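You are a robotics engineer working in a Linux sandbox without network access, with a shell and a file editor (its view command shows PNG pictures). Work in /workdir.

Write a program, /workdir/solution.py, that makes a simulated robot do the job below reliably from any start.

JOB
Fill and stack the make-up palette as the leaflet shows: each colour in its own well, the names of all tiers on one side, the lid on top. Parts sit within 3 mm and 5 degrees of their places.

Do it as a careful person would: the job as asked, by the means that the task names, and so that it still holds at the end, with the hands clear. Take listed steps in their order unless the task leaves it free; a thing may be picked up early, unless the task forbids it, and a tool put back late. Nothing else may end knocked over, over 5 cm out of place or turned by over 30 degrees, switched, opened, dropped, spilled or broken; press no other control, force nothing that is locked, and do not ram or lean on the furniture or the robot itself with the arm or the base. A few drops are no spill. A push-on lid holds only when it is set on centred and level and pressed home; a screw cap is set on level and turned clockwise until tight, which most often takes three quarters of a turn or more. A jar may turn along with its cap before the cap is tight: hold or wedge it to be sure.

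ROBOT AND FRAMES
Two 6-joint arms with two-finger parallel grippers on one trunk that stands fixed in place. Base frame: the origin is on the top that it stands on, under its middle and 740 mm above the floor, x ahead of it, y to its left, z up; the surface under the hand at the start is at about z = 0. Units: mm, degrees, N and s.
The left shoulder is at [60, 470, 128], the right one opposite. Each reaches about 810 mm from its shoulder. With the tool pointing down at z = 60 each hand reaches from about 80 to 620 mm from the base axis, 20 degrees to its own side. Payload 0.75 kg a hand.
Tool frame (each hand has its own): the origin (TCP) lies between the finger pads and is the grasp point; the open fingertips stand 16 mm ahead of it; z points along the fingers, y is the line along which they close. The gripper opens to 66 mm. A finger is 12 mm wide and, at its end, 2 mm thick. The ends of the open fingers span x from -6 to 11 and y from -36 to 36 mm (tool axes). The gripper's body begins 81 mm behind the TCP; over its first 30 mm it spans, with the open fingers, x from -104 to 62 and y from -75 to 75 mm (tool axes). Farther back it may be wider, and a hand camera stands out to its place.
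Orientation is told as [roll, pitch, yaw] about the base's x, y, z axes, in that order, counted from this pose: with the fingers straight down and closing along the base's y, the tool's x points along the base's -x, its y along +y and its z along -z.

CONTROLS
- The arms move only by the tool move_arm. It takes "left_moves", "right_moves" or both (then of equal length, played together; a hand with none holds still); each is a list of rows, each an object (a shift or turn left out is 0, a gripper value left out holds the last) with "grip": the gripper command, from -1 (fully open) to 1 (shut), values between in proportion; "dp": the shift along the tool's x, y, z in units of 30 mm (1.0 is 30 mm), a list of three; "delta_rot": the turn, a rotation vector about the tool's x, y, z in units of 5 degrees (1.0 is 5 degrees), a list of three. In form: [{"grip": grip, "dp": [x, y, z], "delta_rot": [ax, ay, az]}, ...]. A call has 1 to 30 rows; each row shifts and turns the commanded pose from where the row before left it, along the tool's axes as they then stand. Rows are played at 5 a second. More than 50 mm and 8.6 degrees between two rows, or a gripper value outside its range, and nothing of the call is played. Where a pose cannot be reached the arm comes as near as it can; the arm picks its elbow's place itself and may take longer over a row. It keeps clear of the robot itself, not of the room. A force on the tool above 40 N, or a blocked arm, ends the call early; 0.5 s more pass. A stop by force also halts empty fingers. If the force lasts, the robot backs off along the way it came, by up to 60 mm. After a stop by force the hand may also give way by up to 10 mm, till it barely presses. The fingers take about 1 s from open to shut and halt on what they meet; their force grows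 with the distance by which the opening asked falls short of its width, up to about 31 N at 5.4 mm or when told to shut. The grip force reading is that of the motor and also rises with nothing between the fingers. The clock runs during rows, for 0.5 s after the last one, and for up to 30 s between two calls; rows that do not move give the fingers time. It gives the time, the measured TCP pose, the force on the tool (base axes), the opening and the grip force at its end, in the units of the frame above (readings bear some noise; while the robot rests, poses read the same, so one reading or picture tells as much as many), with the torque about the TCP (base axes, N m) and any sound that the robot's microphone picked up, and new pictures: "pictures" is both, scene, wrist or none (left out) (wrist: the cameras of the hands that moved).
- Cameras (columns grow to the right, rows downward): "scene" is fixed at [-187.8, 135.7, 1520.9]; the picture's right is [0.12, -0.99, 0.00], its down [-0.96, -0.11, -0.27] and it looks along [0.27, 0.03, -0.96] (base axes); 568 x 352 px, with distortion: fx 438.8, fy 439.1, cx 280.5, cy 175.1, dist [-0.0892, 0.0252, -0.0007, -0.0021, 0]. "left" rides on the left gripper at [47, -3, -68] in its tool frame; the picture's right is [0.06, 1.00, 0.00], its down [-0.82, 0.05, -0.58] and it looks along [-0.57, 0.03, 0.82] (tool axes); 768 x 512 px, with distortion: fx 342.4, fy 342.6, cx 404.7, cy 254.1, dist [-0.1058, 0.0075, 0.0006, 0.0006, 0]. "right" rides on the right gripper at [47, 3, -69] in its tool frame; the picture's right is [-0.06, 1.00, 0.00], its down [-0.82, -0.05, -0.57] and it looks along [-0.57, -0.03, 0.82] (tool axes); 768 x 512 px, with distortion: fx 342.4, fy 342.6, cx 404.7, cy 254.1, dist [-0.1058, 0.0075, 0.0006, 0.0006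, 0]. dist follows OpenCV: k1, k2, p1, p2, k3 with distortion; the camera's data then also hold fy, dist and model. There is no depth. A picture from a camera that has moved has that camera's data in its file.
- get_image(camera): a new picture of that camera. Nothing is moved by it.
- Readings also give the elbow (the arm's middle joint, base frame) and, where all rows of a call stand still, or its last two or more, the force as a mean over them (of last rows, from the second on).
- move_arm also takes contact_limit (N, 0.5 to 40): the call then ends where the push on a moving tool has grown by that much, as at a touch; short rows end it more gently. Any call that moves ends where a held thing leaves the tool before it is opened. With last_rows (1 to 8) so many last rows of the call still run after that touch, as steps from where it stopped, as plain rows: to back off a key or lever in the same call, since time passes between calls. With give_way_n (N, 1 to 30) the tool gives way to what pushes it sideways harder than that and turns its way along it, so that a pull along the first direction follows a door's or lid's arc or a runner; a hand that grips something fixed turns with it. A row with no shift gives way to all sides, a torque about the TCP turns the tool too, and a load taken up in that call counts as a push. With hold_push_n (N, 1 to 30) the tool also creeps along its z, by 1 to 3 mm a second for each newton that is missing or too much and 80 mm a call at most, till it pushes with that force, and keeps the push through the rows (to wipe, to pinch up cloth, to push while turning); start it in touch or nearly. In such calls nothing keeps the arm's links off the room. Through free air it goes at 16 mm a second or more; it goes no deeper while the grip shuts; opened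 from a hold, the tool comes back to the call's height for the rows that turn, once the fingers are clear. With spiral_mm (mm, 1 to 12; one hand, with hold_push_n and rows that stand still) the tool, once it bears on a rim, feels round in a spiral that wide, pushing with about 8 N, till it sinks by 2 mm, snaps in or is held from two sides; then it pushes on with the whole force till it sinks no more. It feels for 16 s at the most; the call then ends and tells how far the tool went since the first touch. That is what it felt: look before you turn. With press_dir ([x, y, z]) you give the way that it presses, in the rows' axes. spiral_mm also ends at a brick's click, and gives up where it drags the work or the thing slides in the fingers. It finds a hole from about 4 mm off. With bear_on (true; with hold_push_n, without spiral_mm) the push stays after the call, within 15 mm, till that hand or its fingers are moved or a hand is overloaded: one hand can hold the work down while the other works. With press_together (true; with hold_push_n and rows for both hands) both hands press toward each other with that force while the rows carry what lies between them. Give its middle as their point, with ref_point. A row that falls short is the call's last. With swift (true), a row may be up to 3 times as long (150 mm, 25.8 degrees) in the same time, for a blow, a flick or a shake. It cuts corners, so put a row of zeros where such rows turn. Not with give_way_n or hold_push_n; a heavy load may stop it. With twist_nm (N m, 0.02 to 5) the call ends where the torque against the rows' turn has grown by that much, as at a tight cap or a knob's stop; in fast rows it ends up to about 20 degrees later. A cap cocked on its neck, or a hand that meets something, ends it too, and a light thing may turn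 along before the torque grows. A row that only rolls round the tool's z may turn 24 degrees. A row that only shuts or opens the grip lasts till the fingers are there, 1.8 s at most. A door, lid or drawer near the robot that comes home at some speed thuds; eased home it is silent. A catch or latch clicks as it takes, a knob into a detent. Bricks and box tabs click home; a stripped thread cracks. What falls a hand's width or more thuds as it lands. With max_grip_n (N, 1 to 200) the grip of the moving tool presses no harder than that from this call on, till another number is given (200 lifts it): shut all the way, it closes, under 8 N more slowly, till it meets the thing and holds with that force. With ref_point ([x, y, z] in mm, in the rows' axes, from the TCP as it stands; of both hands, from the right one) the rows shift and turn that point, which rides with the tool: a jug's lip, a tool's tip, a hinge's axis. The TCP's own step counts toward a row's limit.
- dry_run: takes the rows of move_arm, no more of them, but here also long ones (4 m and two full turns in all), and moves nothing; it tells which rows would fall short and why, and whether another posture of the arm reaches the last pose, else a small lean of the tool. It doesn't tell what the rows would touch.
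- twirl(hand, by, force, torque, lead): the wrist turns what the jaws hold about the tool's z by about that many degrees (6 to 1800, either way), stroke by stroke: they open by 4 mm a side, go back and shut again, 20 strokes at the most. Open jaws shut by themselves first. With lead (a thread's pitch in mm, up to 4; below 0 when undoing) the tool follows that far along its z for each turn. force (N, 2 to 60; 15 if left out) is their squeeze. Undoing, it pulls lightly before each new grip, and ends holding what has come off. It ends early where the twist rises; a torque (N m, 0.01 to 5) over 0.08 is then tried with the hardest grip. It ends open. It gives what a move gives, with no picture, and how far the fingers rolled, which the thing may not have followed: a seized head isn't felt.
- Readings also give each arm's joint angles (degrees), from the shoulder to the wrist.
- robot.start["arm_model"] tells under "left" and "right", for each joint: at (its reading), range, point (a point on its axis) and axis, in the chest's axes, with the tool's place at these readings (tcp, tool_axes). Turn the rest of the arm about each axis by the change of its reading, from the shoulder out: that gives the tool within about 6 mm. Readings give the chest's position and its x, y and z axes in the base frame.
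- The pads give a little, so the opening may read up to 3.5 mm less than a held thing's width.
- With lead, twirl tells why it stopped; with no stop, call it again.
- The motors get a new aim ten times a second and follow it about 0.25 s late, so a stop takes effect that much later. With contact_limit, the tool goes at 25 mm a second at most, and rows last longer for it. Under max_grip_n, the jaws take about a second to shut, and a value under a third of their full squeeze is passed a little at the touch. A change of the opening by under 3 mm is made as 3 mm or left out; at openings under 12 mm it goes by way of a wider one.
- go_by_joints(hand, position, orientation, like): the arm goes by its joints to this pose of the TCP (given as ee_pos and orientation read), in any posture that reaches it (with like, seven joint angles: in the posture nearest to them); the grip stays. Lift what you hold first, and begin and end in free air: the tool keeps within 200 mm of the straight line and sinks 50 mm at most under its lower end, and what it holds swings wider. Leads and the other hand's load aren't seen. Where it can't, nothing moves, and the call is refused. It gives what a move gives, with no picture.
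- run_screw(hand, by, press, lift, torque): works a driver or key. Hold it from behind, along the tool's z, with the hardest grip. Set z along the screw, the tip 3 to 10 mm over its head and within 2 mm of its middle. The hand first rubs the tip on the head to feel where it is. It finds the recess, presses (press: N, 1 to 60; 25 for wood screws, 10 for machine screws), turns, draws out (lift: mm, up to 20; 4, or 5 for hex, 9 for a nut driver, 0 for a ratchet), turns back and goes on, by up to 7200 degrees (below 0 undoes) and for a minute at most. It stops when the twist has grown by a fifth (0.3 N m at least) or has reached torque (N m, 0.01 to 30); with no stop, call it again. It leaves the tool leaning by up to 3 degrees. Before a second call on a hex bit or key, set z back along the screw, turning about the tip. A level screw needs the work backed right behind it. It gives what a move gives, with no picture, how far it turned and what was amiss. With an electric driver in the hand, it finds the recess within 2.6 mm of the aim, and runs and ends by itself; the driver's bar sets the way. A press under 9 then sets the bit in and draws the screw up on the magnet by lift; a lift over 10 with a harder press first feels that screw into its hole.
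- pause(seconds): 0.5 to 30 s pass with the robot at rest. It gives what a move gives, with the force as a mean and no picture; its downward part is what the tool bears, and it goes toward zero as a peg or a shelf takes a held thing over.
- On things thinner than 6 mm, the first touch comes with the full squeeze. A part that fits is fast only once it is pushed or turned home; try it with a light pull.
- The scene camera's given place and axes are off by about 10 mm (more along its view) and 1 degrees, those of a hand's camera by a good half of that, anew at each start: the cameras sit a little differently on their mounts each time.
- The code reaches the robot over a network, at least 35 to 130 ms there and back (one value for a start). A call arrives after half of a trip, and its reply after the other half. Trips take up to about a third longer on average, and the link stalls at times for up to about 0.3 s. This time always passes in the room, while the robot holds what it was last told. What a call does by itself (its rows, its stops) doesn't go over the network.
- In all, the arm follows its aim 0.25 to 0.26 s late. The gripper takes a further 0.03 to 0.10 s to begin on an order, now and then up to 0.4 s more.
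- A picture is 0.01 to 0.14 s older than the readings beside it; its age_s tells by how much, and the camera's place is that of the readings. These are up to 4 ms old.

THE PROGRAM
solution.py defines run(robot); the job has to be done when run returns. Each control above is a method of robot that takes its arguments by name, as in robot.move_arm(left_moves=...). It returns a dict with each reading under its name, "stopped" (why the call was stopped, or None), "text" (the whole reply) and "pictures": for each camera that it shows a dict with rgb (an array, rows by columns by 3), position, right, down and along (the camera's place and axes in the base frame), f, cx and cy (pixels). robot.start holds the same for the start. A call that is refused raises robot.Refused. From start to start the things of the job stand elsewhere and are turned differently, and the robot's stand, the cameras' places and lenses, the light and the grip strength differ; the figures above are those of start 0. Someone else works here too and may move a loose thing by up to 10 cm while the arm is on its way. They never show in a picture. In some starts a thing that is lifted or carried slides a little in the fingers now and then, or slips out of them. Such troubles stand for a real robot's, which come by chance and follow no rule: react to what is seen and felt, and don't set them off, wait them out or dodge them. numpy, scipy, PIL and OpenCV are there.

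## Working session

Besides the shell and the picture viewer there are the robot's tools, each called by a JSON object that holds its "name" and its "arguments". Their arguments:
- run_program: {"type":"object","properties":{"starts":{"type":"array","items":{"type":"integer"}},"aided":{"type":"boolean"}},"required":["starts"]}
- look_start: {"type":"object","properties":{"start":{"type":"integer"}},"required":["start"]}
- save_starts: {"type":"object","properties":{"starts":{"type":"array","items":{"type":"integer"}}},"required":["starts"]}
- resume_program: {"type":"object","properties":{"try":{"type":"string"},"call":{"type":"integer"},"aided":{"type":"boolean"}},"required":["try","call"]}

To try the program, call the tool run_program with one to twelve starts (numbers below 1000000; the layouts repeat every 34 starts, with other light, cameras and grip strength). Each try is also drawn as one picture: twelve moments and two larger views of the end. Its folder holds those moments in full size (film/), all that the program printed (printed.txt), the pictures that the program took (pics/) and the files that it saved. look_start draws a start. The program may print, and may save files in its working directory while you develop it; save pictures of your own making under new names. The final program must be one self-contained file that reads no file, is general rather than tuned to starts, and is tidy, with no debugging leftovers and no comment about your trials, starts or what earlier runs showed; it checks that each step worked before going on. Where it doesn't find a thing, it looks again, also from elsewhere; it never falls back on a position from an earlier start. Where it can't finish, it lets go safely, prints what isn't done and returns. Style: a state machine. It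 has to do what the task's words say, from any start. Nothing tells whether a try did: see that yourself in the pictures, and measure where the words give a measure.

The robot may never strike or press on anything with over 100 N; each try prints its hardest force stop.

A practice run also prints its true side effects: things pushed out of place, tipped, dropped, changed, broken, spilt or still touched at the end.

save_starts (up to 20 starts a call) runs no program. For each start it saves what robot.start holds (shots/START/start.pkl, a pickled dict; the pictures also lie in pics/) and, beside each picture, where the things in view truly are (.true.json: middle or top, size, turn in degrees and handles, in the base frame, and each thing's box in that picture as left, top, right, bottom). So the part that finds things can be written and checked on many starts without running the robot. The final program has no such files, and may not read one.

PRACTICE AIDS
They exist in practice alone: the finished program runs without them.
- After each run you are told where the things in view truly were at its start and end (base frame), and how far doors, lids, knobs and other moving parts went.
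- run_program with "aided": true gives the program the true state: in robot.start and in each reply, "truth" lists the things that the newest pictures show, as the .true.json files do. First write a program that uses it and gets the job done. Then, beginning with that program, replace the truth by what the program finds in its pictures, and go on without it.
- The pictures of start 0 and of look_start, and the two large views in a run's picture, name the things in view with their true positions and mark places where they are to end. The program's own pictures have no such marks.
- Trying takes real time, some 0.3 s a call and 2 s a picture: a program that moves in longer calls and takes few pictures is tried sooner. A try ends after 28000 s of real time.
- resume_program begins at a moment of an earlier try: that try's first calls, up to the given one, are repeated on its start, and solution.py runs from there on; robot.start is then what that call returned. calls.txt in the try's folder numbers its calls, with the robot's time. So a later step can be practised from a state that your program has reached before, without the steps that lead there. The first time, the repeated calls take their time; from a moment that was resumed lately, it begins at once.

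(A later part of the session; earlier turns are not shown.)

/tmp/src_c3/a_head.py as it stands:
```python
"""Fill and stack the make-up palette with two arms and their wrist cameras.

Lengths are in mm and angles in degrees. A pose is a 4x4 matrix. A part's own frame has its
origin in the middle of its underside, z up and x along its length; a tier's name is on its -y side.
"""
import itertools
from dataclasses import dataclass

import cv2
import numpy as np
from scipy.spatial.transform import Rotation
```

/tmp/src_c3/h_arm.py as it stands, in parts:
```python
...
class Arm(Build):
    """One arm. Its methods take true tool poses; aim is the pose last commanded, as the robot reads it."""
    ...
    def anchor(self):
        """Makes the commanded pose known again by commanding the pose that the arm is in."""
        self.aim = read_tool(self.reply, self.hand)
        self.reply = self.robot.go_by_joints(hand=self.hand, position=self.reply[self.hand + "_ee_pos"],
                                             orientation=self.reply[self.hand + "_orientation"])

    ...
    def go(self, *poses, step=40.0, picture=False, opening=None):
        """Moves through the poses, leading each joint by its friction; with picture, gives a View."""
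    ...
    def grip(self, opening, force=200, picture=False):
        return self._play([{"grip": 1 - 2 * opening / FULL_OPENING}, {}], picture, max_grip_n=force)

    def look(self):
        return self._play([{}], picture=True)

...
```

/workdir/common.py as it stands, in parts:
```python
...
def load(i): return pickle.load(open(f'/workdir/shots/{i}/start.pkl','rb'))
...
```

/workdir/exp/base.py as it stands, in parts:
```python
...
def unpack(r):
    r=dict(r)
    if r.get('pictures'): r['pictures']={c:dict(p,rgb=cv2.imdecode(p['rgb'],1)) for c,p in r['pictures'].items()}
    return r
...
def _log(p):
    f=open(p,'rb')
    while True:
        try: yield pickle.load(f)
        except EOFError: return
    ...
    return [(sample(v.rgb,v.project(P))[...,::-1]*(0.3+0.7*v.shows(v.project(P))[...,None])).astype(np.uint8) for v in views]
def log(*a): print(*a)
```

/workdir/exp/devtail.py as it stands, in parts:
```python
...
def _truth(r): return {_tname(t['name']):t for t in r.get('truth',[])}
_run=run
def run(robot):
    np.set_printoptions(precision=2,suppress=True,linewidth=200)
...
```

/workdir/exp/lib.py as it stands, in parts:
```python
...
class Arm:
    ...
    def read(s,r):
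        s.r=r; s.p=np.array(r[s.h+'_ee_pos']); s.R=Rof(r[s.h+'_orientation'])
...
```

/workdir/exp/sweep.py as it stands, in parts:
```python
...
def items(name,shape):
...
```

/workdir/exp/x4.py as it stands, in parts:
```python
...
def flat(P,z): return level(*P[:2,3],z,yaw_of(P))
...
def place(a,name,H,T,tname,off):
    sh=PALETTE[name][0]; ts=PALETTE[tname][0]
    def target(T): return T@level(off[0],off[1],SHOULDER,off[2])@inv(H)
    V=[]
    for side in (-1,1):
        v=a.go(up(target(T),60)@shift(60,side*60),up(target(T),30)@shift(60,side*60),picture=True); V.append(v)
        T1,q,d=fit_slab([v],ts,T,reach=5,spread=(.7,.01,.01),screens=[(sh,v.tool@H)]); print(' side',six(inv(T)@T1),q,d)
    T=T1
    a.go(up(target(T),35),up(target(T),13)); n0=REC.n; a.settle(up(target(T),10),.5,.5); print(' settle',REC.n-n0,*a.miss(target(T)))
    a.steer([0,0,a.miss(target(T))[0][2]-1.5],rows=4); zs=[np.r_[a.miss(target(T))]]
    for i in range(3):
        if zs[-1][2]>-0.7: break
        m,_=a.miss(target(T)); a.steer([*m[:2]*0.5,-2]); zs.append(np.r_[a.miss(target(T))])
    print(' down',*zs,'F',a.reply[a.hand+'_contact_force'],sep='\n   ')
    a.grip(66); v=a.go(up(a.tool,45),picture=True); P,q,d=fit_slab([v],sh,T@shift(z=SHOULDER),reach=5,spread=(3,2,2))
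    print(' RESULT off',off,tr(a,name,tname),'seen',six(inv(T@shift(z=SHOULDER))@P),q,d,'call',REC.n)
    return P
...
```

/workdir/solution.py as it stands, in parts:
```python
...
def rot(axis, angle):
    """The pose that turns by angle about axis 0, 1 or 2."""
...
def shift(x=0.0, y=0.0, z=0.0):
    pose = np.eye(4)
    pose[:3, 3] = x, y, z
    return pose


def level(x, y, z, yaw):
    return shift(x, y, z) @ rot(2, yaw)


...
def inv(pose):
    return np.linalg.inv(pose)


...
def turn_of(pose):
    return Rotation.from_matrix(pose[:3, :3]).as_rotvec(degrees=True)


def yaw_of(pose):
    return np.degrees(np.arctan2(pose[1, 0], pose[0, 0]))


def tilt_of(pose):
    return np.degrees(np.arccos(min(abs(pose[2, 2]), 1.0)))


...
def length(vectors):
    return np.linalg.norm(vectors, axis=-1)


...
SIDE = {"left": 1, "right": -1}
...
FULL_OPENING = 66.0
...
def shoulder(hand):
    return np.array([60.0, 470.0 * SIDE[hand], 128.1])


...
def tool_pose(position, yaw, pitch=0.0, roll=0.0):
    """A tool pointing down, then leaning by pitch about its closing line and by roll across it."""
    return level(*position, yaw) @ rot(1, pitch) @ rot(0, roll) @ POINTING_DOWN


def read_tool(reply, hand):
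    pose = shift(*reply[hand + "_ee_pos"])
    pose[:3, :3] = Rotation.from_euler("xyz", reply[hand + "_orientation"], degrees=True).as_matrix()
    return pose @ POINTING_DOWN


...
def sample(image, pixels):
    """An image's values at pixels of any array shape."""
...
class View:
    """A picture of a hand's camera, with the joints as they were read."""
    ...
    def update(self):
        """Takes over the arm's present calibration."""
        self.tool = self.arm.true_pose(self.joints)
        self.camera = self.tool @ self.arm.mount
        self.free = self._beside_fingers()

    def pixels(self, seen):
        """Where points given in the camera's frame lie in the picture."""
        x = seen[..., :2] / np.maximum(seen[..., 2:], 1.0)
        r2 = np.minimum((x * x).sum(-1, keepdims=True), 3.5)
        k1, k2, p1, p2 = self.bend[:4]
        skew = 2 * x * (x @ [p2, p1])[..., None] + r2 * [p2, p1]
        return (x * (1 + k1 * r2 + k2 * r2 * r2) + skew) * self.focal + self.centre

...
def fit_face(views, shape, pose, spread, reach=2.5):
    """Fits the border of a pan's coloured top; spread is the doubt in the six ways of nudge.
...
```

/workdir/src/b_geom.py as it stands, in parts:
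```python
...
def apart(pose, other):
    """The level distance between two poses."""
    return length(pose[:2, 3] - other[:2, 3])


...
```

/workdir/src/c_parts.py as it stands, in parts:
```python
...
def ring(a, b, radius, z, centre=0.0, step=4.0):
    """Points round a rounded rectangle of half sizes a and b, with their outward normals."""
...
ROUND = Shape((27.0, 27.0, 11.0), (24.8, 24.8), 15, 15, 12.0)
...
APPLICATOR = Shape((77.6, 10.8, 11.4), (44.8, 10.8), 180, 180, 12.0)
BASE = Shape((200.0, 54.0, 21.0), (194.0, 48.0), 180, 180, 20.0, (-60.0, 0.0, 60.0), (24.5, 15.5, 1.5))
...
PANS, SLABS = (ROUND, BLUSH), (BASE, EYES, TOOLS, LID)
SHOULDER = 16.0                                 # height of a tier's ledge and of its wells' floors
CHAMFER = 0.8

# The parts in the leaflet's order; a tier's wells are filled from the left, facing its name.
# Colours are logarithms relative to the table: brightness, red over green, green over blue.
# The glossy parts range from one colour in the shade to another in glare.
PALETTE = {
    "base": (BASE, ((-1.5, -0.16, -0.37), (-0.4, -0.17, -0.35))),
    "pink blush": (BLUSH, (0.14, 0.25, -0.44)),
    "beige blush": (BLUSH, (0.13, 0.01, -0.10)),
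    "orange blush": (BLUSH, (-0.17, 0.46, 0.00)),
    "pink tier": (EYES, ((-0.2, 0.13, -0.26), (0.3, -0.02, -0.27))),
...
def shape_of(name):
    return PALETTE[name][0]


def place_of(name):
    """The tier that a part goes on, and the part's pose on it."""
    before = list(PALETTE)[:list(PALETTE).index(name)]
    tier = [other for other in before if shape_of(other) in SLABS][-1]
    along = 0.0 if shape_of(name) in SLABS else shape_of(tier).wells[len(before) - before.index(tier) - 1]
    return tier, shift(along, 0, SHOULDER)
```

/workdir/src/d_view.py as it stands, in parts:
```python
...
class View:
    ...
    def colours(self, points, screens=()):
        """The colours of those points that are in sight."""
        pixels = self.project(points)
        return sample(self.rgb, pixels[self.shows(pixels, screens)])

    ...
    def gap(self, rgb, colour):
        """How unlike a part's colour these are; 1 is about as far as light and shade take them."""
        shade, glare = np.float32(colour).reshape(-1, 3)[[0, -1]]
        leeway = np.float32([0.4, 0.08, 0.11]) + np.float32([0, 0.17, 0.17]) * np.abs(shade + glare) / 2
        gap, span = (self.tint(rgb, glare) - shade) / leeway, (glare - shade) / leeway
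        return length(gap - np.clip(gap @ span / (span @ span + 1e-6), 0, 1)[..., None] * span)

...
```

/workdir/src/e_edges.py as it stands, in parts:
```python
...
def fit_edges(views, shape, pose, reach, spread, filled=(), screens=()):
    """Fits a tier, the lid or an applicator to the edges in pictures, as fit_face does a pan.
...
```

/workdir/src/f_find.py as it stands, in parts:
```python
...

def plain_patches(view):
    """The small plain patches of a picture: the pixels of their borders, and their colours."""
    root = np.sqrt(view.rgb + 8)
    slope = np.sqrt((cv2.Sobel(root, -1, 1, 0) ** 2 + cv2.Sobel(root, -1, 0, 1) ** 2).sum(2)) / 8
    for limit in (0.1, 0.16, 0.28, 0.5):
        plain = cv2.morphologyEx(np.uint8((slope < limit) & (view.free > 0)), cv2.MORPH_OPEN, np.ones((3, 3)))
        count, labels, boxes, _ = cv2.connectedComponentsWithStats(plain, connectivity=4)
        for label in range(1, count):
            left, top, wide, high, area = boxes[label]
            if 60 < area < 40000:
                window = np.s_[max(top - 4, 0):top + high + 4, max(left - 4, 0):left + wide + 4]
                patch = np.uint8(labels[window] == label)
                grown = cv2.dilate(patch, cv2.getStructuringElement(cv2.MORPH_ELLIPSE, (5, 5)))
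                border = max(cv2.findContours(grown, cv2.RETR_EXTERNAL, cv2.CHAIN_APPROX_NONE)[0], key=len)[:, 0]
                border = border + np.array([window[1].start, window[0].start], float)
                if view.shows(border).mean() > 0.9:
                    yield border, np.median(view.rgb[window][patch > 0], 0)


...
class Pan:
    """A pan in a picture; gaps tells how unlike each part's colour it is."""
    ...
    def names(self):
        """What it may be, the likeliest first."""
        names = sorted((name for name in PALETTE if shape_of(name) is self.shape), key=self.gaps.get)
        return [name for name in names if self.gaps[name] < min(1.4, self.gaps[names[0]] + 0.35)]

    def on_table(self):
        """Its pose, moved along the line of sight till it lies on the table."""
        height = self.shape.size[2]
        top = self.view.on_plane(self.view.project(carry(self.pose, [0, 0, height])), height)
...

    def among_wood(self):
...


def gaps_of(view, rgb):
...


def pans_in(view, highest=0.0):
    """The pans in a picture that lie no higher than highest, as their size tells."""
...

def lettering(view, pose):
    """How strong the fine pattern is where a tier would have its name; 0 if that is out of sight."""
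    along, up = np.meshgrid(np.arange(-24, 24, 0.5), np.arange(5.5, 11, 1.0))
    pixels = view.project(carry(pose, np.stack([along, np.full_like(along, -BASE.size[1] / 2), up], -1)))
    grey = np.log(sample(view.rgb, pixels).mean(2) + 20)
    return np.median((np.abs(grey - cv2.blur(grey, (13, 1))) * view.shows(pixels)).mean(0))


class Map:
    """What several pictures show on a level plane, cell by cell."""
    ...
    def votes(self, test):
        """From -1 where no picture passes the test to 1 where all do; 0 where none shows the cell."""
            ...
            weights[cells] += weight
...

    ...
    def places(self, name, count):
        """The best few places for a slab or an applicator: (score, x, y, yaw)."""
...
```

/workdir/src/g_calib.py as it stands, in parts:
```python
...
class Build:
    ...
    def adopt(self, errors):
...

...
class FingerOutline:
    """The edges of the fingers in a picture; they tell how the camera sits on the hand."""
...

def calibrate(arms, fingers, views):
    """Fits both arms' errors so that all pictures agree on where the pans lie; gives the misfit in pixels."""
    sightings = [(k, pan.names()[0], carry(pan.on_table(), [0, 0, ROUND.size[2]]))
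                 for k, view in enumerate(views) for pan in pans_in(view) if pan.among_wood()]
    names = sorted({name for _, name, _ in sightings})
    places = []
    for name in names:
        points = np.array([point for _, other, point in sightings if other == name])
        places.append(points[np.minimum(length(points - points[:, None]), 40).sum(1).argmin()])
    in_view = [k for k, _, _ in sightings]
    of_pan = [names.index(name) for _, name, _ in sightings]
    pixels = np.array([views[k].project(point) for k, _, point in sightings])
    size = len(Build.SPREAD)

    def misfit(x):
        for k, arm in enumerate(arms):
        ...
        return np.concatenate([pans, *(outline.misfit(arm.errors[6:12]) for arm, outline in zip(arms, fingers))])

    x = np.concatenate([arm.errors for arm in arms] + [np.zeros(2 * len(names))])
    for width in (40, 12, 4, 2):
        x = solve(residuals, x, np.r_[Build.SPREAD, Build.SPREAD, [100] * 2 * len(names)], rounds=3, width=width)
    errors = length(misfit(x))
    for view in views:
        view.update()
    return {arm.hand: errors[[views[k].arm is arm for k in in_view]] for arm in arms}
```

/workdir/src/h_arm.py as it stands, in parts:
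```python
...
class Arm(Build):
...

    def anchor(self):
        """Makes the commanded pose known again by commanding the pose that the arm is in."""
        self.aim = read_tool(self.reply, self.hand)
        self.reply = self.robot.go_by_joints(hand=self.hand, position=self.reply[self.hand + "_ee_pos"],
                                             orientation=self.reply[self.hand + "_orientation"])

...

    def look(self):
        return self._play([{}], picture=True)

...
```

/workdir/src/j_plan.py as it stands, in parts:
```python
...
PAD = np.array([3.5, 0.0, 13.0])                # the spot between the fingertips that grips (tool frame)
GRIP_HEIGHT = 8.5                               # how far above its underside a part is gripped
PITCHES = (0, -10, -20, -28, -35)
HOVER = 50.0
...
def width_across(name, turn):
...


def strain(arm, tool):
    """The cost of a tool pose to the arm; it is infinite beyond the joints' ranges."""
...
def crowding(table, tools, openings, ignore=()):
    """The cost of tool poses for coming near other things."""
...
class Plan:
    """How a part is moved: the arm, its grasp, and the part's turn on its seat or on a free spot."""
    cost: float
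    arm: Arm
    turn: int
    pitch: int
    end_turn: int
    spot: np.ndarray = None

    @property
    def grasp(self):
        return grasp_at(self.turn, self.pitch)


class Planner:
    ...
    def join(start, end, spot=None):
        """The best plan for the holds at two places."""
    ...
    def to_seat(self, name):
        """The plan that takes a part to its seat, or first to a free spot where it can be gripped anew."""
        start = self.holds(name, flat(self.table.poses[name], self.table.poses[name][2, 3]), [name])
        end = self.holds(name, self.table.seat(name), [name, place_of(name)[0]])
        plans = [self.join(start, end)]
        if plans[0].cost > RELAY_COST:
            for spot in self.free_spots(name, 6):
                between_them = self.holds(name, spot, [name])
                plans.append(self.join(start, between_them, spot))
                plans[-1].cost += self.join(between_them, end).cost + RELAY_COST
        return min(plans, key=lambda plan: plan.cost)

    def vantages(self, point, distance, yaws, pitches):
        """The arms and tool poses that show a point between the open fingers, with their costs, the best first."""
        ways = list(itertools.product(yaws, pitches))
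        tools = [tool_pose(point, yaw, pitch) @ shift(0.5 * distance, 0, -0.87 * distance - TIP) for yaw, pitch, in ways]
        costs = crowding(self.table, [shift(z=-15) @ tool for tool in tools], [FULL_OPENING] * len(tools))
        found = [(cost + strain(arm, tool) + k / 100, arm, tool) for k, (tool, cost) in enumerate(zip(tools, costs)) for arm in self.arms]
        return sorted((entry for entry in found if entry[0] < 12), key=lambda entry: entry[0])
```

```bash
cd /workdir; cat > src/i_table.py <<'E'

# --------------------------------------------------------------------------------------- the table

def upright(pose, z=None):
    """A part's pose with its tilt taken out, and at the height z if that is given."""
    x, y, middle = carry(pose, [0, 0, GRIP_HEIGHT])
    return level(x, y, middle - GRIP_HEIGHT if z is None else z, yaw_of(pose))


class Table:
    """Where the parts were last seen, which of them are in the palette, and what else stands in the way."""

    LEAN = 0.5                                  # the leaflet leans back by this much of its height

    def __init__(self, views):
        self.poses, self.seated = {}, ["base"]
        chart = Map(views, 0.0)
        covered = np.uint8((chart.votes(View.is_wood) < 0.3) & (chart.points[..., 0] > 440))
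        fixed = cv2.morphologyEx(covered, cv2.MORPH_OPEN, np.ones((31, 31)))
        self.corner = chart.low
        self.open_space = cv2.distanceTransform(1 - fixed, cv2.DIST_L2, 5) * Map.CELL
        ahead = chart.points[(fixed > 0) & (np.abs(chart.points[..., 1]) < 400), 0]
        self.front = ahead.min(initial=chart.points[..., 0].max())
        self.note_pans(views)
        for name in PALETTE:
            if name not in self.poses:
                self.find(views, name)

    @property
    def slabs(self):
        """The slabs that the palette has so far, from the bottom up."""
        return [name for name in self.seated if shape_of(name) in SLABS]

    @property
    def height(self):
        return max([pose[2, 3] + shape_of(name).size[2] for name, pose in self.poses.items()] + [BASE.size[2]])

    def seat(self, name):
        tier, place = place_of(name)
        return self.poses[tier] @ place

    def from_fixtures(self, points):
        """How far points are from the leaflet and the other things at the back, and from the robot's pole and feet."""
        cells = (points[..., :2] - self.LEAN * points[..., 2:] * [1, 0] - self.corner) / Map.CELL
        last = np.array(self.open_space.shape[::-1]) - 1
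        gaps = [sample(self.open_space, np.clip(cells, 0, last)), length(points[..., :2]) - 40]
        return np.min(gaps + [length(points[..., :2] - shoulder(hand)[:2]) - 75 for hand in SIDE], 0)

    def from_part(self, points, name):
        shape, local = shape_of(name), carry(inv(self.poses[name]), points)
        radius = shape.size[1] / 2 if shape is ROUND else 0.0
        out = np.abs(local[..., :2]) - np.array(shape.size[:2]) / 2 + radius
        aside = length(np.maximum(out, 0)) + np.minimum(out.max(-1), 0) - radius
        return np.maximum(aside, local[..., 2] - shape.size[2])

    def clearance(self, points, ignore=()):
        parts = [self.from_part(points, name) for name in self.poses if name not in ignore]
        return np.min([self.from_fixtures(points), *parts], 0)

    def note(self, name, pose):
        """Notes a part's pose, turned as nearly as before as its looks allow."""
        if name in self.poses:
            turn = yaw_of(self.poses[name]) - yaw_of(pose)
            pose = pose @ rot(2, turn if shape_of(name) is ROUND else 180 * np.round(turn / 180))
        self.put(name, pose)

    def put(self, name, pose):
        """Notes a part's pose; with the palette's highest slab goes all that is in the palette."""
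        self.poses[name] = pose
        if name in self.seated:
            for count, slab in enumerate(self.slabs[::-1]):
                self.poses[slab] = shift(z=-count * SHOULDER) @ pose
            for part in self.seated:
                if shape_of(part) not in SLABS:
                    self.poses[part] = self.seat(part)

    def fit(self, views, name, pose, reach, rise=0.7, tilt=0.01, screens=()):
        """Fits a part to pictures, near a pose whose height and tilt are in doubt by so much.

        Gives the pose and how well it is borne out: over a half where the part is there."""
        shape, colour = PALETTE[name]
        spread = np.array([reach, reach, rise, tilt, tilt, reach])
        inside = [part for part in self.seated[1:] if place_of(part)[0] == name]
        screens = [*screens, *((shape_of(part), pose @ place_of(part)[1]) for part in inside)]
        if shape in PANS:
            pose, share = fit_face(views, shape, pose, reach, spread)
            points = ring(7, 7, 7, shape.size[2], step=2.0)[0]
        else:
            filled = [place_of(part)[1][0, 3] for part in inside]
            pose, share = fit_edges(views, shape, pose, reach, spread, filled, screens)
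            points = shape.outline(-4.0 if shape is APPLICATOR else -7.0, shape.size[2])
            points = points[np.abs(points[:, 0]) < shape.face[0] / 2]
        for view in views:
            rgb = view.colours(carry(pose, points), screens)
            if len(rgb) > 5 and shape in PANS:
                share *= name in Pan(view, shape, pose, gaps_of(view, np.median(rgb, 0))).names()
            elif len(rgb) > 5:
                share *= np.median(view.gap(rgb, colour)) < 1.8
        return pose, share

    def sight(self, views, name, screens=()):
        """Measures a part anew; tells whether the pictures show it near where it was."""
        pose = self.poses[name]
        if name in self.seated:
            pose, share = self.fit(views, name, upright(pose, SHOULDER * self.slabs.index(name)), 5.0, screens=screens)
        elif pose[2, 3] < RAISED:
            pose, share = self.fit(views, name, upright(pose, 0.0), 5.0, screens=screens)
        else:
            pose, share = self.fit(views, name, pose, 5.0, 6.0, 10.0, screens)
        log('  sight', name, pose[:3, 3], round(yaw_of(pose), 1), 'moved', (inv(self.poses[name]) @ pose)[:3, 3], 'tilt', round(tilt_of(pose), 1), 'q', round(share, 2))
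        if share > 0.5:
            self.note(name, pose)
        return share > 0.5

    def note_pans(self, views, but=None):
        """Notes the loose pans that the pictures show beyond doubt, each where most of them show it."""
        seen = {}
        for view in views:
            for pan in pans_in(view):
                if len(pan.names()) == 1 and pan.among_wood() and self.from_fixtures(pan.on_table()[:3, 3]) > 0:
                    seen.setdefault(pan.names()[0], []).insert(0, pan.on_table())
        for name, poses in seen.items():
            if name not in self.seated and name != but:
                self.note(name, min(poses, key=lambda pose: sum(min(apart(pose, other), 8) for other in poses)))

    def find(self, views, name):
        """Looks for a part anywhere in the pictures; tells whether it is there."""
        for pose in self._pans(views, name) if shape_of(name) in PANS else self._long_parts(views, name):
            if self.from_fixtures(pose[:3, 3]) > 0:
                self.note(name, pose)
                log('  found', name, pose[:3, 3], round(yaw_of(pose), 1))
                return True
        return False

    def _pans(self, views, name):
        for view in views[::-1]:
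            for pan in pans_in(view, self.height):
                rivals = [other for other in self.poses if other != name and pan.gaps[other] < pan.gaps[name] + 0.2]
                sight_line = np.linspace(pan.on_table()[:3, 3], pan.pose[:3, 3], 5) * [1, 1, 0]
                if name in pan.names() and all(self.from_part(sight_line, other).min() > -2 for other in rivals):
                    raised = pan.pose[2, 3] > 0.12 * length(view.camera[:3, 3] - pan.pose[:3, 3])
                    yield pan.pose if raised else pan.on_table()

    def _long_parts(self, views, name):
        shape, stack = shape_of(name), SHOULDER * (len(self.slabs) - 1)
        twins = [pose for other, pose in self.poses.items() if other != name and PALETTE[other] == PALETTE[name]]
        for z in [stack] if name in self.seated else [0.0, stack + SHOULDER + 3]:
            for score, x, y, yaw in Map(views, z + (6 if shape is APPLICATOR else 19)).places(name, 3):
                pose = level(x, y, z, yaw)
                if score > 0.3 and all(apart(pose, twin) > 10 for twin in twins):
                    marks = carry(pose, np.outer(np.linspace(-0.4, 0.4, 5), [shape.size[0], 0, 0]))
                    near = sorted(views, key=lambda view: length(view.camera[:3, 3] - pose[:3, 3]) / (len(view.colours(marks)) + 0.1))
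                    loose = z > 0 and name not in self.seated
                    pose, share = self.fit(near[:2], name, pose, 5.0, *((6.0, 5.0) if loose else ()))
                    if share > 0.5:
                        yield pose
E
python - <<'E'
p='/workdir/src/j_plan.py'; s=open(p).read()
s=s.replace("GRIP_HEIGHT = 8.5                               # how far above its underside a part is gripped\n","")
s=s.replace("flat(self.table.poses[name], self.table.poses[name][2, 3])","upright(self.table.poses[name])")
s=s.replace("for yaw, pitch, in ways","for yaw, pitch in ways")
open(p,'w').write(s)
p='/workdir/src/c_parts.py'; s=open(p).read()
s=s.replace("CHAMFER = 0.8\n","CHAMFER = 0.8\nGRIP_HEIGHT = 8.5                               # how far above its underside a part is gripped\nRAISED = 3.0                                    # a part higher than this lies on another\n")
open(p,'w').write(s)
p='/workdir/src/h_arm.py'; s=open(p).read()
s=s.replace("                self.aim = read_tool(self.reply, self.hand)\n                raise","                self.aim, self.pull = read_tool(self.reply, self.hand), np.zeros(6)\n                raise")
i=s.index("    @property\n    def goal"); j=s.index("    def anchor"); s=s[:i]+s[j:]
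i=s.index("    def look(self)")
s=s[:i]+'''    def rise(self, *heights, **options):
        """Goes straight up or down, through these heights above where it is."""
        return self.go(*(shift(z=height) @ self.tool for height in heights), **options)
'''
open(p,'w').write(s)
E
cat > src/z_job.py <<'E'

# ----------------------------------------------------------------------------------------- the job

# Tool poses of the left arm: heading and distance from its shoulder, height, spin, pitch and roll.
PARKED = (10, 260, 260, 0, 0, 0)
SURVEY = [(-25, 380, 250, 80, -20, 0), (-35, 330, 120, 50, 0, 0), (-75, 250, 240, 110, 20, 0),
          (-60, 520, 110, 100, 0, 0), (-75, 520, 260, 80, 20, -10), (-55, 580, 220, 20, -20, 0),
          (-55, 480, 110, -20, 0, 0), (-65, 580, 190, -40, -20, 5), (-45, 380, 110, -120, 0, 0),
          (-65, 580, 180, -100, 20, 10), (-35, 580, 220, -150, 20, 0), (-10, 510, 290, -150, 20, -15),
          (-10, 240, 220, -120, 20, 0), (-25, 410, 240, -40, 20, 5), (-35, 240, 250, -20, 20, 10),
          (15, 240, 220, -80, -20, 0)]
PATIENCE = 10                                   # setbacks with one part before the job is given up


def lookout(hand, heading, distance, z, spin, pitch, roll):
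    side = SIDE[hand]
    position = carry(level(*shoulder(hand)[:2], 0, side * heading), [distance, 0, z])
    return tool_pose(position, side * (heading + spin), pitch, side * roll)


class Job:
    """The state machine. Each state is a method that returns the next state, or None at the end."""

    def __init__(self, robot):
        self.robot = robot
        self.arms = [Arm(robot, hand) for hand in SIDE]
        self.arm = self.arms[0]                 # the arm at work; the other one is parked
        self.views, self.table, self.planner = [], None, None
        self.name, self.plan = "base", None
        self.held = None                        # the pose of the part in the fingers, in the tool's frame
        self.missing, self.named = set(), set()
        self.setbacks = Counter()

    def run(self):
        state = self.survey
        while state and self.setbacks[self.name] < 2 * PATIENCE:
            try:
                log(f'{state.__name__.upper()} {self.name} [call {REC.n}]')
                state = state()
            except (Blocked, self.robot.Refused) as reason:
                self.setback(f"a move ended early ({reason})")
                state = self.recover
        undone = [name for name in PALETTE if not self.table or name not in self.table.seated]
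        print("Not in place: " + ", ".join(undone) if undone else "The palette is filled and closed.")

    def setback(self, what):
        self.setbacks[self.name] += 1
        print(f"{self.name}: {what}")

    # Moves and measures that several states share.

    @property
    def shape(self):
        return shape_of(self.name)

    @property
    def width(self):
        return width_across(self.name, self.plan.turn)

    @property
    def goal(self):
        """Where the part in the fingers is to go."""
        return (self.table.seat(self.name) if self.plan.spot is None else self.plan.spot) @ rot(2, self.plan.end_turn)

    def above_goal(self, height):
        return shift(z=height) @ self.goal @ inv(self.held)

    def route(self, end):
        """Tool poses that lead to end above all parts, and that keep off the leaflet while the hand turns."""
        start, poses = self.arm.tool, [end]
        if self.table and (apart(start, end) > 25 or length(turn_of(inv(start) @ end)) > 20):
            above = [shift(z=max(self.table.height + 40 - pose[2, 3], 0)) @ pose for pose in (start, end)]
            back = [shift(min(self.table.front - 110 - pose[0, 3], 0)) @ pose for pose in above]
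            for pose in (above[1], back[1], back[0], above[0]):
                if min(np.abs(pose - other).max() for other in (start, poses[0])) > 2:
                    poses.insert(0, pose)
        return poses

    def park(self):
        self.arm.go(*self.route(lookout(self.arm.hand, *PARKED)), opening=FULL_OPENING)

    def look_from(self, arm, tool):
        if arm is not self.arm:
            self.park()
            self.arm = arm
        return arm.go(*self.route(tool), picture=True, opening=FULL_OPENING)

    def holding(self):
        return self.width - 4 < self.arm.opening < self.width + 2

    def follow_held(self, views):
        """Measures the part in the fingers anew; tells whether it is still about where it was gripped."""
        pose, share = self.table.fit(views[-1:], self.name, views[-1].tool @ self.held, 4.0, 3.0, 4.0)
        held = inv(views[-1].tool) @ pose
        slid = length(carry(held, self.shape.outline()) - carry(self.held, self.shape.outline())).max()
        log('  held', (inv(self.held) @ held)[:3, 3], turn_of(inv(self.held) @ held), 'slid', round(slid, 1), 'q', round(share, 2), 'opening', self.arm.opening)
        if share > 0.45 and slid > 1.5:
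            self.held = held
        return share > 0.45 and self.holding()

    def let_go(self):
        self.arm.grip(min(self.width + 12, FULL_OPENING))
        self.held = None
        self.arm.rise(4, self.shape.size[2] + 2)

    # The states.

    def survey(self):
        """Both hands look at the table from many sides, which also tells how the arms truly stand."""
        for self.arm in self.arms:
            self.arm.anchor()
            self.park()
        aside = np.array([4, -10, 10, 10, 0, 0]) * self.setbacks[self.name]
        for self.arm in self.arms:
            self.views += [self.arm.go(lookout(self.arm.hand, *row + aside), picture=True) for row in SURVEY]
            self.park()
        if not calibrate(self.arms, self.views):
            self.setback("the pictures of the table do not agree")
            return self.survey if self.setbacks[self.name] < 3 else None
        self.table = Table(self.views)
        self.planner = Planner(self.arms, self.table)
        self.missing, self.views = set(PALETTE) - set(self.table.poses), []
        log('  missing', self.missing, 'front', self.table.front)
        return self.choose

    def choose(self):
        """Takes up the next part of the leaflet, once it and the palette are known."""
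        todo = [name for name in PALETTE if name not in self.table.seated]
        if not todo:
            return self.finish
        for self.name in (self.table.slabs[-1], todo[0]):
            if self.setbacks[self.name] >= PATIENCE:
                return self.finish
            if self.name in self.missing:
                return self.search
            if self.shape.wells and self.name not in self.named:
                return self.read_name
        self.plan = self.planner.to_seat(self.name)
        log('  plan', self.plan.arm.hand, 'turn', self.plan.turn, self.plan.end_turn, 'pitch', self.plan.pitch, 'cost', round(self.plan.cost, 1), 'spot', self.plan.spot is not None and self.plan.spot[:2, 3])
        if self.plan.cost == np.inf:
            self.setback("it is out of reach")
            return self.finish
        return self.approach

    def lose(self, name):
        self.setback(f"the {name} is not where it was")
        self.missing.add(name)
        self.named.discard(name)
        return self.choose

    def search(self):
        """Looks round the place where a part was last seen, then all over the table."""
        stands, views = [], []
        if self.name in self.table.poses:
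            for yaw in (0, 180, 90, 270):
                stands += self.planner.vantages(self.table.poses[self.name][:3, 3], 150, yaw + np.array([0, -30, 30]), (0, -15))[:1]
        aside = np.array([4, -10, 10, 10, 0, 0]) * (1 + self.setbacks[self.name] % 3)
        stands += [(arm, lookout(arm.hand, *row + aside)) for arm in self.arms for row in SURVEY]
        for arm, tool in stands:
            views = views[-3:] + [self.look_from(arm, tool)]
            self.table.note_pans(views[-1:], but=self.name)
            if self.table.find(views[-1:] if self.shape in PANS else views, self.name):
                self.missing.remove(self.name)
                return self.choose
        self.setbacks[self.name] += PATIENCE // 2
        self.setback("it is nowhere to be seen")
        return self.choose

    def read_name(self):
        """Looks at a tier's long sides till it is plain which of them bears the name."""
        sides = []
        for turn in (0, 180):
            side = self.table.poses[self.name] @ rot(2, turn) @ shift(0, -self.shape.size[1] / 2, SHOULDER / 2)
            yaws = yaw_of(side) + 90 + np.array([0, -25, 25, -45, 45])
            sides += [(turn, *stand) for stand in self.planner.vantages(side[:3, 3], 75, yaws, (-15, -5, -25))[:1]]
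        strengths = {}
        for turn, arm, tool in sorted(sides, key=lambda side: side[1] is not self.arm):
            view = self.look_from(arm, tool)
            if not self.table.sight([view], self.name):
                return self.lose(self.name)
            strengths[turn] = lettering(view, self.table.poses[self.name] @ rot(2, turn))
            log('  lettering', strengths)
            if strengths[turn] > LEGIBLE:
                break
        if not strengths:
            self.setback("its sides cannot be seen")
            return self.finish
        turn = max((0, 180), key=lambda turn: strengths.get(turn, LEGIBLE / 2))
        self.table.put(self.name, self.table.poses[self.name] @ rot(2, turn))
        self.named.add(self.name)
        return self.choose

    def approach(self):
        """Hovers over the part and makes sure that it and its neighbours lie as planned."""
        name, table, before = self.name, self.table, self.table.poses[self.name]
        target = upright(before) @ self.plan.grasp
        crowded = crowding(table, [target], [self.width + 14], [name])[0]
        hover = shift(z=HOVER) @ target
        views = [self.look_from(self.plan.arm, hover @ shift(y=45))] if before[2, 3] >= RAISED else []
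        views.append(self.look_from(self.plan.arm, hover))
        table.note_pans(views, but=name)
        if not table.sight(views, name):
            return self.lose(name)
        if crowding(table, [target], [self.width + 14], [name])[0] > crowded + 3:
            self.setback("its neighbours have moved")
            return self.choose
        return self.grasp

    def grasp(self):
        arm, pose = self.arm, self.table.poses[self.name]
        target = upright(pose) @ self.plan.grasp
        arm.go(shift(z=24) @ target, opening=min(self.width + 16, FULL_OPENING))
        arm.go(shift(z=10) @ target)
        arm.go(target)
        log('  at grasp', arm.tool[:3, 3] - target[:3, 3])
        if arm.tool[2, 3] < target[2, 3] + 4:
            view = arm.grip(0, self.shape.force, picture=True)
            centred = view.tool @ shift(y=-carry(inv(view.tool), pose[:3, 3])[1]) @ inv(view.tool) @ pose
            pose, share = self.table.fit([view], self.name, centred, 4.0, 0.7, 1.0 + tilt_of(pose))
            self.held = inv(view.tool) @ pose
            log('  gripped', arm.opening, (self.plan.grasp @ self.held)[:3, 3], turn_of(self.plan.grasp @ self.held), 'q', round(share, 2))
            if self.holding() and share > 0.45:
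                self.table.poses[self.name] = pose
                return self.carry
        self.setback("the fingers did not get it")
        self.planner.failed.append(target)
        self.let_go()
        return self.choose

    def carry(self):
        """Lifts the part and takes it over its goal."""
        self.arm.rise(4, 30)
        if self.plan.spot is not None:
            self.arm.go(*self.route(self.above_goal(30)))
            return self.lower
        return self.align

    def align(self):
        """Measures the palette and the part in the fingers in the same pictures."""
        arm, hover = self.arm, self.above_goal(32)
        stands = [hover]
        if self.shape in SLABS:
            across = hover[:3, 1]
            stands = [shift(*60 * (np.cross([0, 0, 1], across) + side * across)) @ hover for side in (-1, 1)]
            stands = sorted(stands, key=lambda tool: strain(arm, tool) + crowding(self.table, [tool], [self.width], [self.name])[0])[:1]
        views = [arm.go(*self.route(tool), picture=True) for tool in stands]
        if not self.follow_held(views):
            self.setback("it has shifted in the fingers")
            return self.put_back
        if not self.table.sight(views, self.table.slabs[-1], [(self.shape, views[-1].tool @ self.held)]):
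            self.lose(self.table.slabs[-1])
            return self.put_back
        return self.lower

    def lower(self):
        """Lines the part up just above its goal, then sets it straight down."""
        arm, outline = self.arm, self.shape.outline()
        arm.go(self.above_goal(28), self.above_goal(20))
        for height in (14, 11, 10, 9, 8.5, 8):
            arm.go(self.above_goal(height))
            miss = length((carry(arm.tool @ self.held, outline) - carry(self.goal, outline))[:, :2]).max()
            log('  at', height, 'miss', round(miss, 2), arm.tool[:3, 3] - self.above_goal(height)[:3, 3])
            if height < 12 and miss < (1.3 if self.shape in SLABS else 0.8):
                break
        depth = self.above_goal(0)[2, 3]
        arm.rise(depth - 1.0 - arm.tool[2, 3])
        if arm.tool[2, 3] > depth + 0.5:
            log('  short', arm.tool[2, 3] - depth)
            arm.rise(max(depth - 1.0 - arm.tool[2, 3], -3.0))
        log('  down', arm.tool[:3, 3] - self.above_goal(0)[:3, 3], 'F', arm.reply[arm.hand + '_contact_force'])
        if arm.tool[2, 3] > depth + 3.2 and self.setbacks[self.name] % 3 < 2:
            self.setback("it does not go down")
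            return self.carry
        return self.release

    def put_back(self):
        """Returns the part to where it was taken from."""
        self.arm.grip(0, self.shape.force)
        if not self.holding():
            return self.recover
        self.plan.spot, self.plan.end_turn = upright(self.table.poses[self.name]), 0
        return self.carry

    def release(self):
        self.table.poses[self.name] = self.goal
        self.let_go()
        return self.check if self.plan.spot is None else self.choose

    def check(self):
        """Looks whether the part sits down in its place."""
        name, table = self.name, self.table
        view = self.arm.rise(32, picture=True, opening=FULL_OPENING)
        if self.shape not in SLABS:
            table.sight([view], table.slabs[-1], [(self.shape, self.goal)])
        pose, share = table.fit([view], name, self.goal, 4.0, *((3.0, 2.0) if self.shape in SLABS else (0.5, 6.0)))
        top = self.shape.outline(z=self.shape.size[2])
        miss = carry(pose, top) - carry(self.goal, top)
        aside, high = length(miss[:, :2].mean(0)), miss[:, 2].max()
        log('  check', miss.mean(0), 'tilt', round(tilt_of(pose), 1), 'high', round(high, 1), 'q', round(share, 2), _true(self))
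        if share > 0.5 and high < 2.5 and aside < (4.0 if self.shape in SLABS else 1.8):
            table.seated.append(name)
            table.put(table.slabs[-1], upright(pose) if self.shape in SLABS else table.poses[table.slabs[-1]])
        else:
            self.setback("it does not sit in its place")
            table.poses[name] = shift(z=2.0) @ (pose if share > 0.5 else self.goal)
        return self.choose

    def recover(self):
        """Goes on after a move that ended early, or after the part has left the fingers."""
        if not self.table:
            return self.survey if self.setbacks[self.name] < 3 else None
        if self.held is not None:
            self.arm.grip(0, self.shape.force)
            log('  opening', self.arm.opening)
            if self.holding():
                return self.put_back
            self.table.poses[self.name] = upright(self.arm.tool @ self.held, 0.0)
            self.held = None
            self.lose(self.name)
        self.arm.rise(4, 40)
        return self.choose

    def finish(self):
        self.park()


def run(robot):
    Job(robot).run()
E
python - <<'E'
p='/workdir/src/a_head.py'; s=open(p).read()
s=s.replace("import itertools\n","import itertools\nfrom collections import Counter\n"); open(p,'w').write(s)
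p='/workdir/src/f_find.py'; s=open(p).read()
s=s.replace("def plain_patches","LEGIBLE = 0.035                                 # lettering that is surely a name\n\n\ndef plain_patches",1); open(p,'w').write(s)
p='/workdir/src/j_plan.py'; s=open(p).read()
s=s.replace("with their costs, the best first","the best first").replace("return sorted((entry for entry in found if entry[0] < 12), key=lambda entry: entry[0])","return [(arm, tool) for cost, arm, tool in sorted(found, key=lambda entry: entry[0]) if cost < 12]"); open(p,'w').write(s)
p='/workdir/src/g_calib.py'; s=open(p).read()
s=s.replace('''def calibrate(arms, fingers, views):
    """Fits both arms' errors so that all pictures agree on where the pans lie; gives the misfit in pixels."""
''','''def calibrate(arms, views):
    """Fits both arms' errors so that all pictures agree on where the pans lie; tells whether they do."""
    fingers = []
    for arm in arms:
        outlines = [FingerOutline(view) for view in [view for view in views if view.arm is arm][:4]]
        fingers.append(max(outlines, key=lambda outline: outline.quality))
        arm.adopt(np.r_[arm.errors[:6], fingers[-1].change, arm.errors[12:]])
    for view in views:
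        view.update()
''')
s=s.replace("    names = sorted({name for _, name, _ in sightings})\n","    names = sorted({name for _, name, _ in sightings})\n    if len(names) < 4:\n        return False\n")
s=s.replace("    return {arm.hand: errors[[views[k].arm is arm for k in in_view]] for arm in arms}","""    log('  calibration', [(np.percentile(errors[[views[k].arm is arm for k in in_view]], [50, 90]), round(f.quality, 2), arm.errors) for arm, f in zip(arms, fingers)])
    return all(sum(views[k].arm is arm and error < 1.5 for k, error in zip(in_view, errors)) >= 20 for arm in arms)""")
open(p,'w').write(s)
p='/workdir/exp/devtail.py'; s=open(p).read()
s=s.replace("_run=run\n",'''def log(*a): print(*a)
def _true(job):
    T=_truth(REC.last); n=job.name
    if not T: return ''
    tier=place_of(n)[0]; tp=lambda t: level(*t['centre'][:2],t['foot_top_z'][0],t['yaw'])
    if n not in T or tier not in T: return f'TRUE? {sorted(T)}'
    d=inv(tp(T[tier])@place_of(n)[1])@tp(T[n]); return f'TRUE {d[:3,3].round(1)} yaw {yaw_of(d):.0f} tilt {T[n]["tilt"]}'
_run=run
''').replace("[-250:]","[-200:]")
open(p,'w').write(s)
E
cat > mk.sh <<'E'
#!/bin/bash
# mk.sh [experiment file]  -> solution.py with the dev harness; mk.sh final -> tidy program
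cd /workdir
if [ "$1" = final ]; then cat src/*.py | grep -v '^ *log(' > solution.py
elif [ -n "$1" ]; then cat src/*.py "$@" exp/devtail.py > solution.py
else cat src/*.py exp/devtail.py > solution.py; fi
python -m py_compile solution.py
E
./mk.sh; python -m pyflakes solution.py 2>&1 | head; wc -l solution.py
```

```text
python3.13: No module named pyflakes
1492 solution.py
```

```bash
cd /workdir; sed -i 's/def carry(self):/def lift(self):/; s/return self\.carry$/return self.lift/' src/z_job.py; ./mk.sh; wc -l src/*.py; cd exp; sed -i 's/^def log(\*a): print(\*a)$/def log(*a): print(*a)/' base.py; cat > t34.py <<'E'
from base import *
from base import _log
exec(open('../src/z_job.py').read())
# dry check of the calibration entry point on a stored survey
L=list(_log('/workdir/runs/015_start8/log.pk'))
class R: start=unpack(L[0][2])
arms={h:Arm(R,h) for h in SIDE}; views=[View(arms[h],unpack(r)) for n,k,r in L[1:] for h in (r.get('pictures') or ()) if h in SIDE]
t0=time.time(); print(calibrate(list(arms.values()),views),time.time()-t0); print(pickle.load(open('../v/err8.pkl','rb')))
tb=Table(views); print(set(PALETTE)-set(tb.poses),time.time()-t0)
E
timeout 300 python t34.py
```

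```text
   13 src/a_head.py
  128 src/b_geom.py
   84 src/c_parts.py
  117 src/d_view.py
  144 src/e_edges.py
  152 src/f_find.py
  108 src/g_calib.py
  111 src/h_arm.py
  156 src/i_table.py
  117 src/j_plan.py
  328 src/z_job.py
 1458 total
  calibration [(array([0.31, 0.74]), np.float64(0.99), array([-1.3 , -0.41, -0.52,  3.65, -0.47, -1.76,  6.65,  4.12, -8.57,  0.23,  0.46, -0.2 , -1.51, -1.79, -1.83,  0.21,  0.43])), (array([0.28, 0.93]), np.float64(0.99), array([-0.14,  0.2 , -0.29, -0.26,  1.16,  0.58,  5.02,  0.81, -1.07,  0.34, -0.1 ,  0.66,  1.39,  1.83, -0.76,  0.06, -0.11]))]
True 10.09838342666626
{'left': array([-1.31, -0.33, -0.53,  3.67, -0.51, -1.78,  6.61,  4.17, -8.55,  0.24,  0.43, -0.2 , -1.5 , -1.63, -1.48,  0.17,  0.44]), 'right': array([-0.14,  0.16, -0.28, -0.26,  1.16,  0.58,  5.  ,  0.82, -1.05,  0.35, -0.1 ,  0.66,  1.44,  1.71, -0.78,  0.03, -0.11])}
  found base [283.93  30.96  -0.83] 84.7
  found pink tier [127.   289.45  -1.3 ] 25.3
  found cream pan [116.66  24.49   0.  ] 79.7
  found teal tier [282.55 299.4   -0.47] 87.3
  found white tier [ 135.66 -267.79   -0.65] 128.5
  found first applicator [ 193.69 -136.98   -1.11] -0.9
  found second applicator [438.89 -48.97  -0.65] 9.6
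  found lid [ 317.78 -222.97   -0.12] 114.6
set() 34.02208399772644
```

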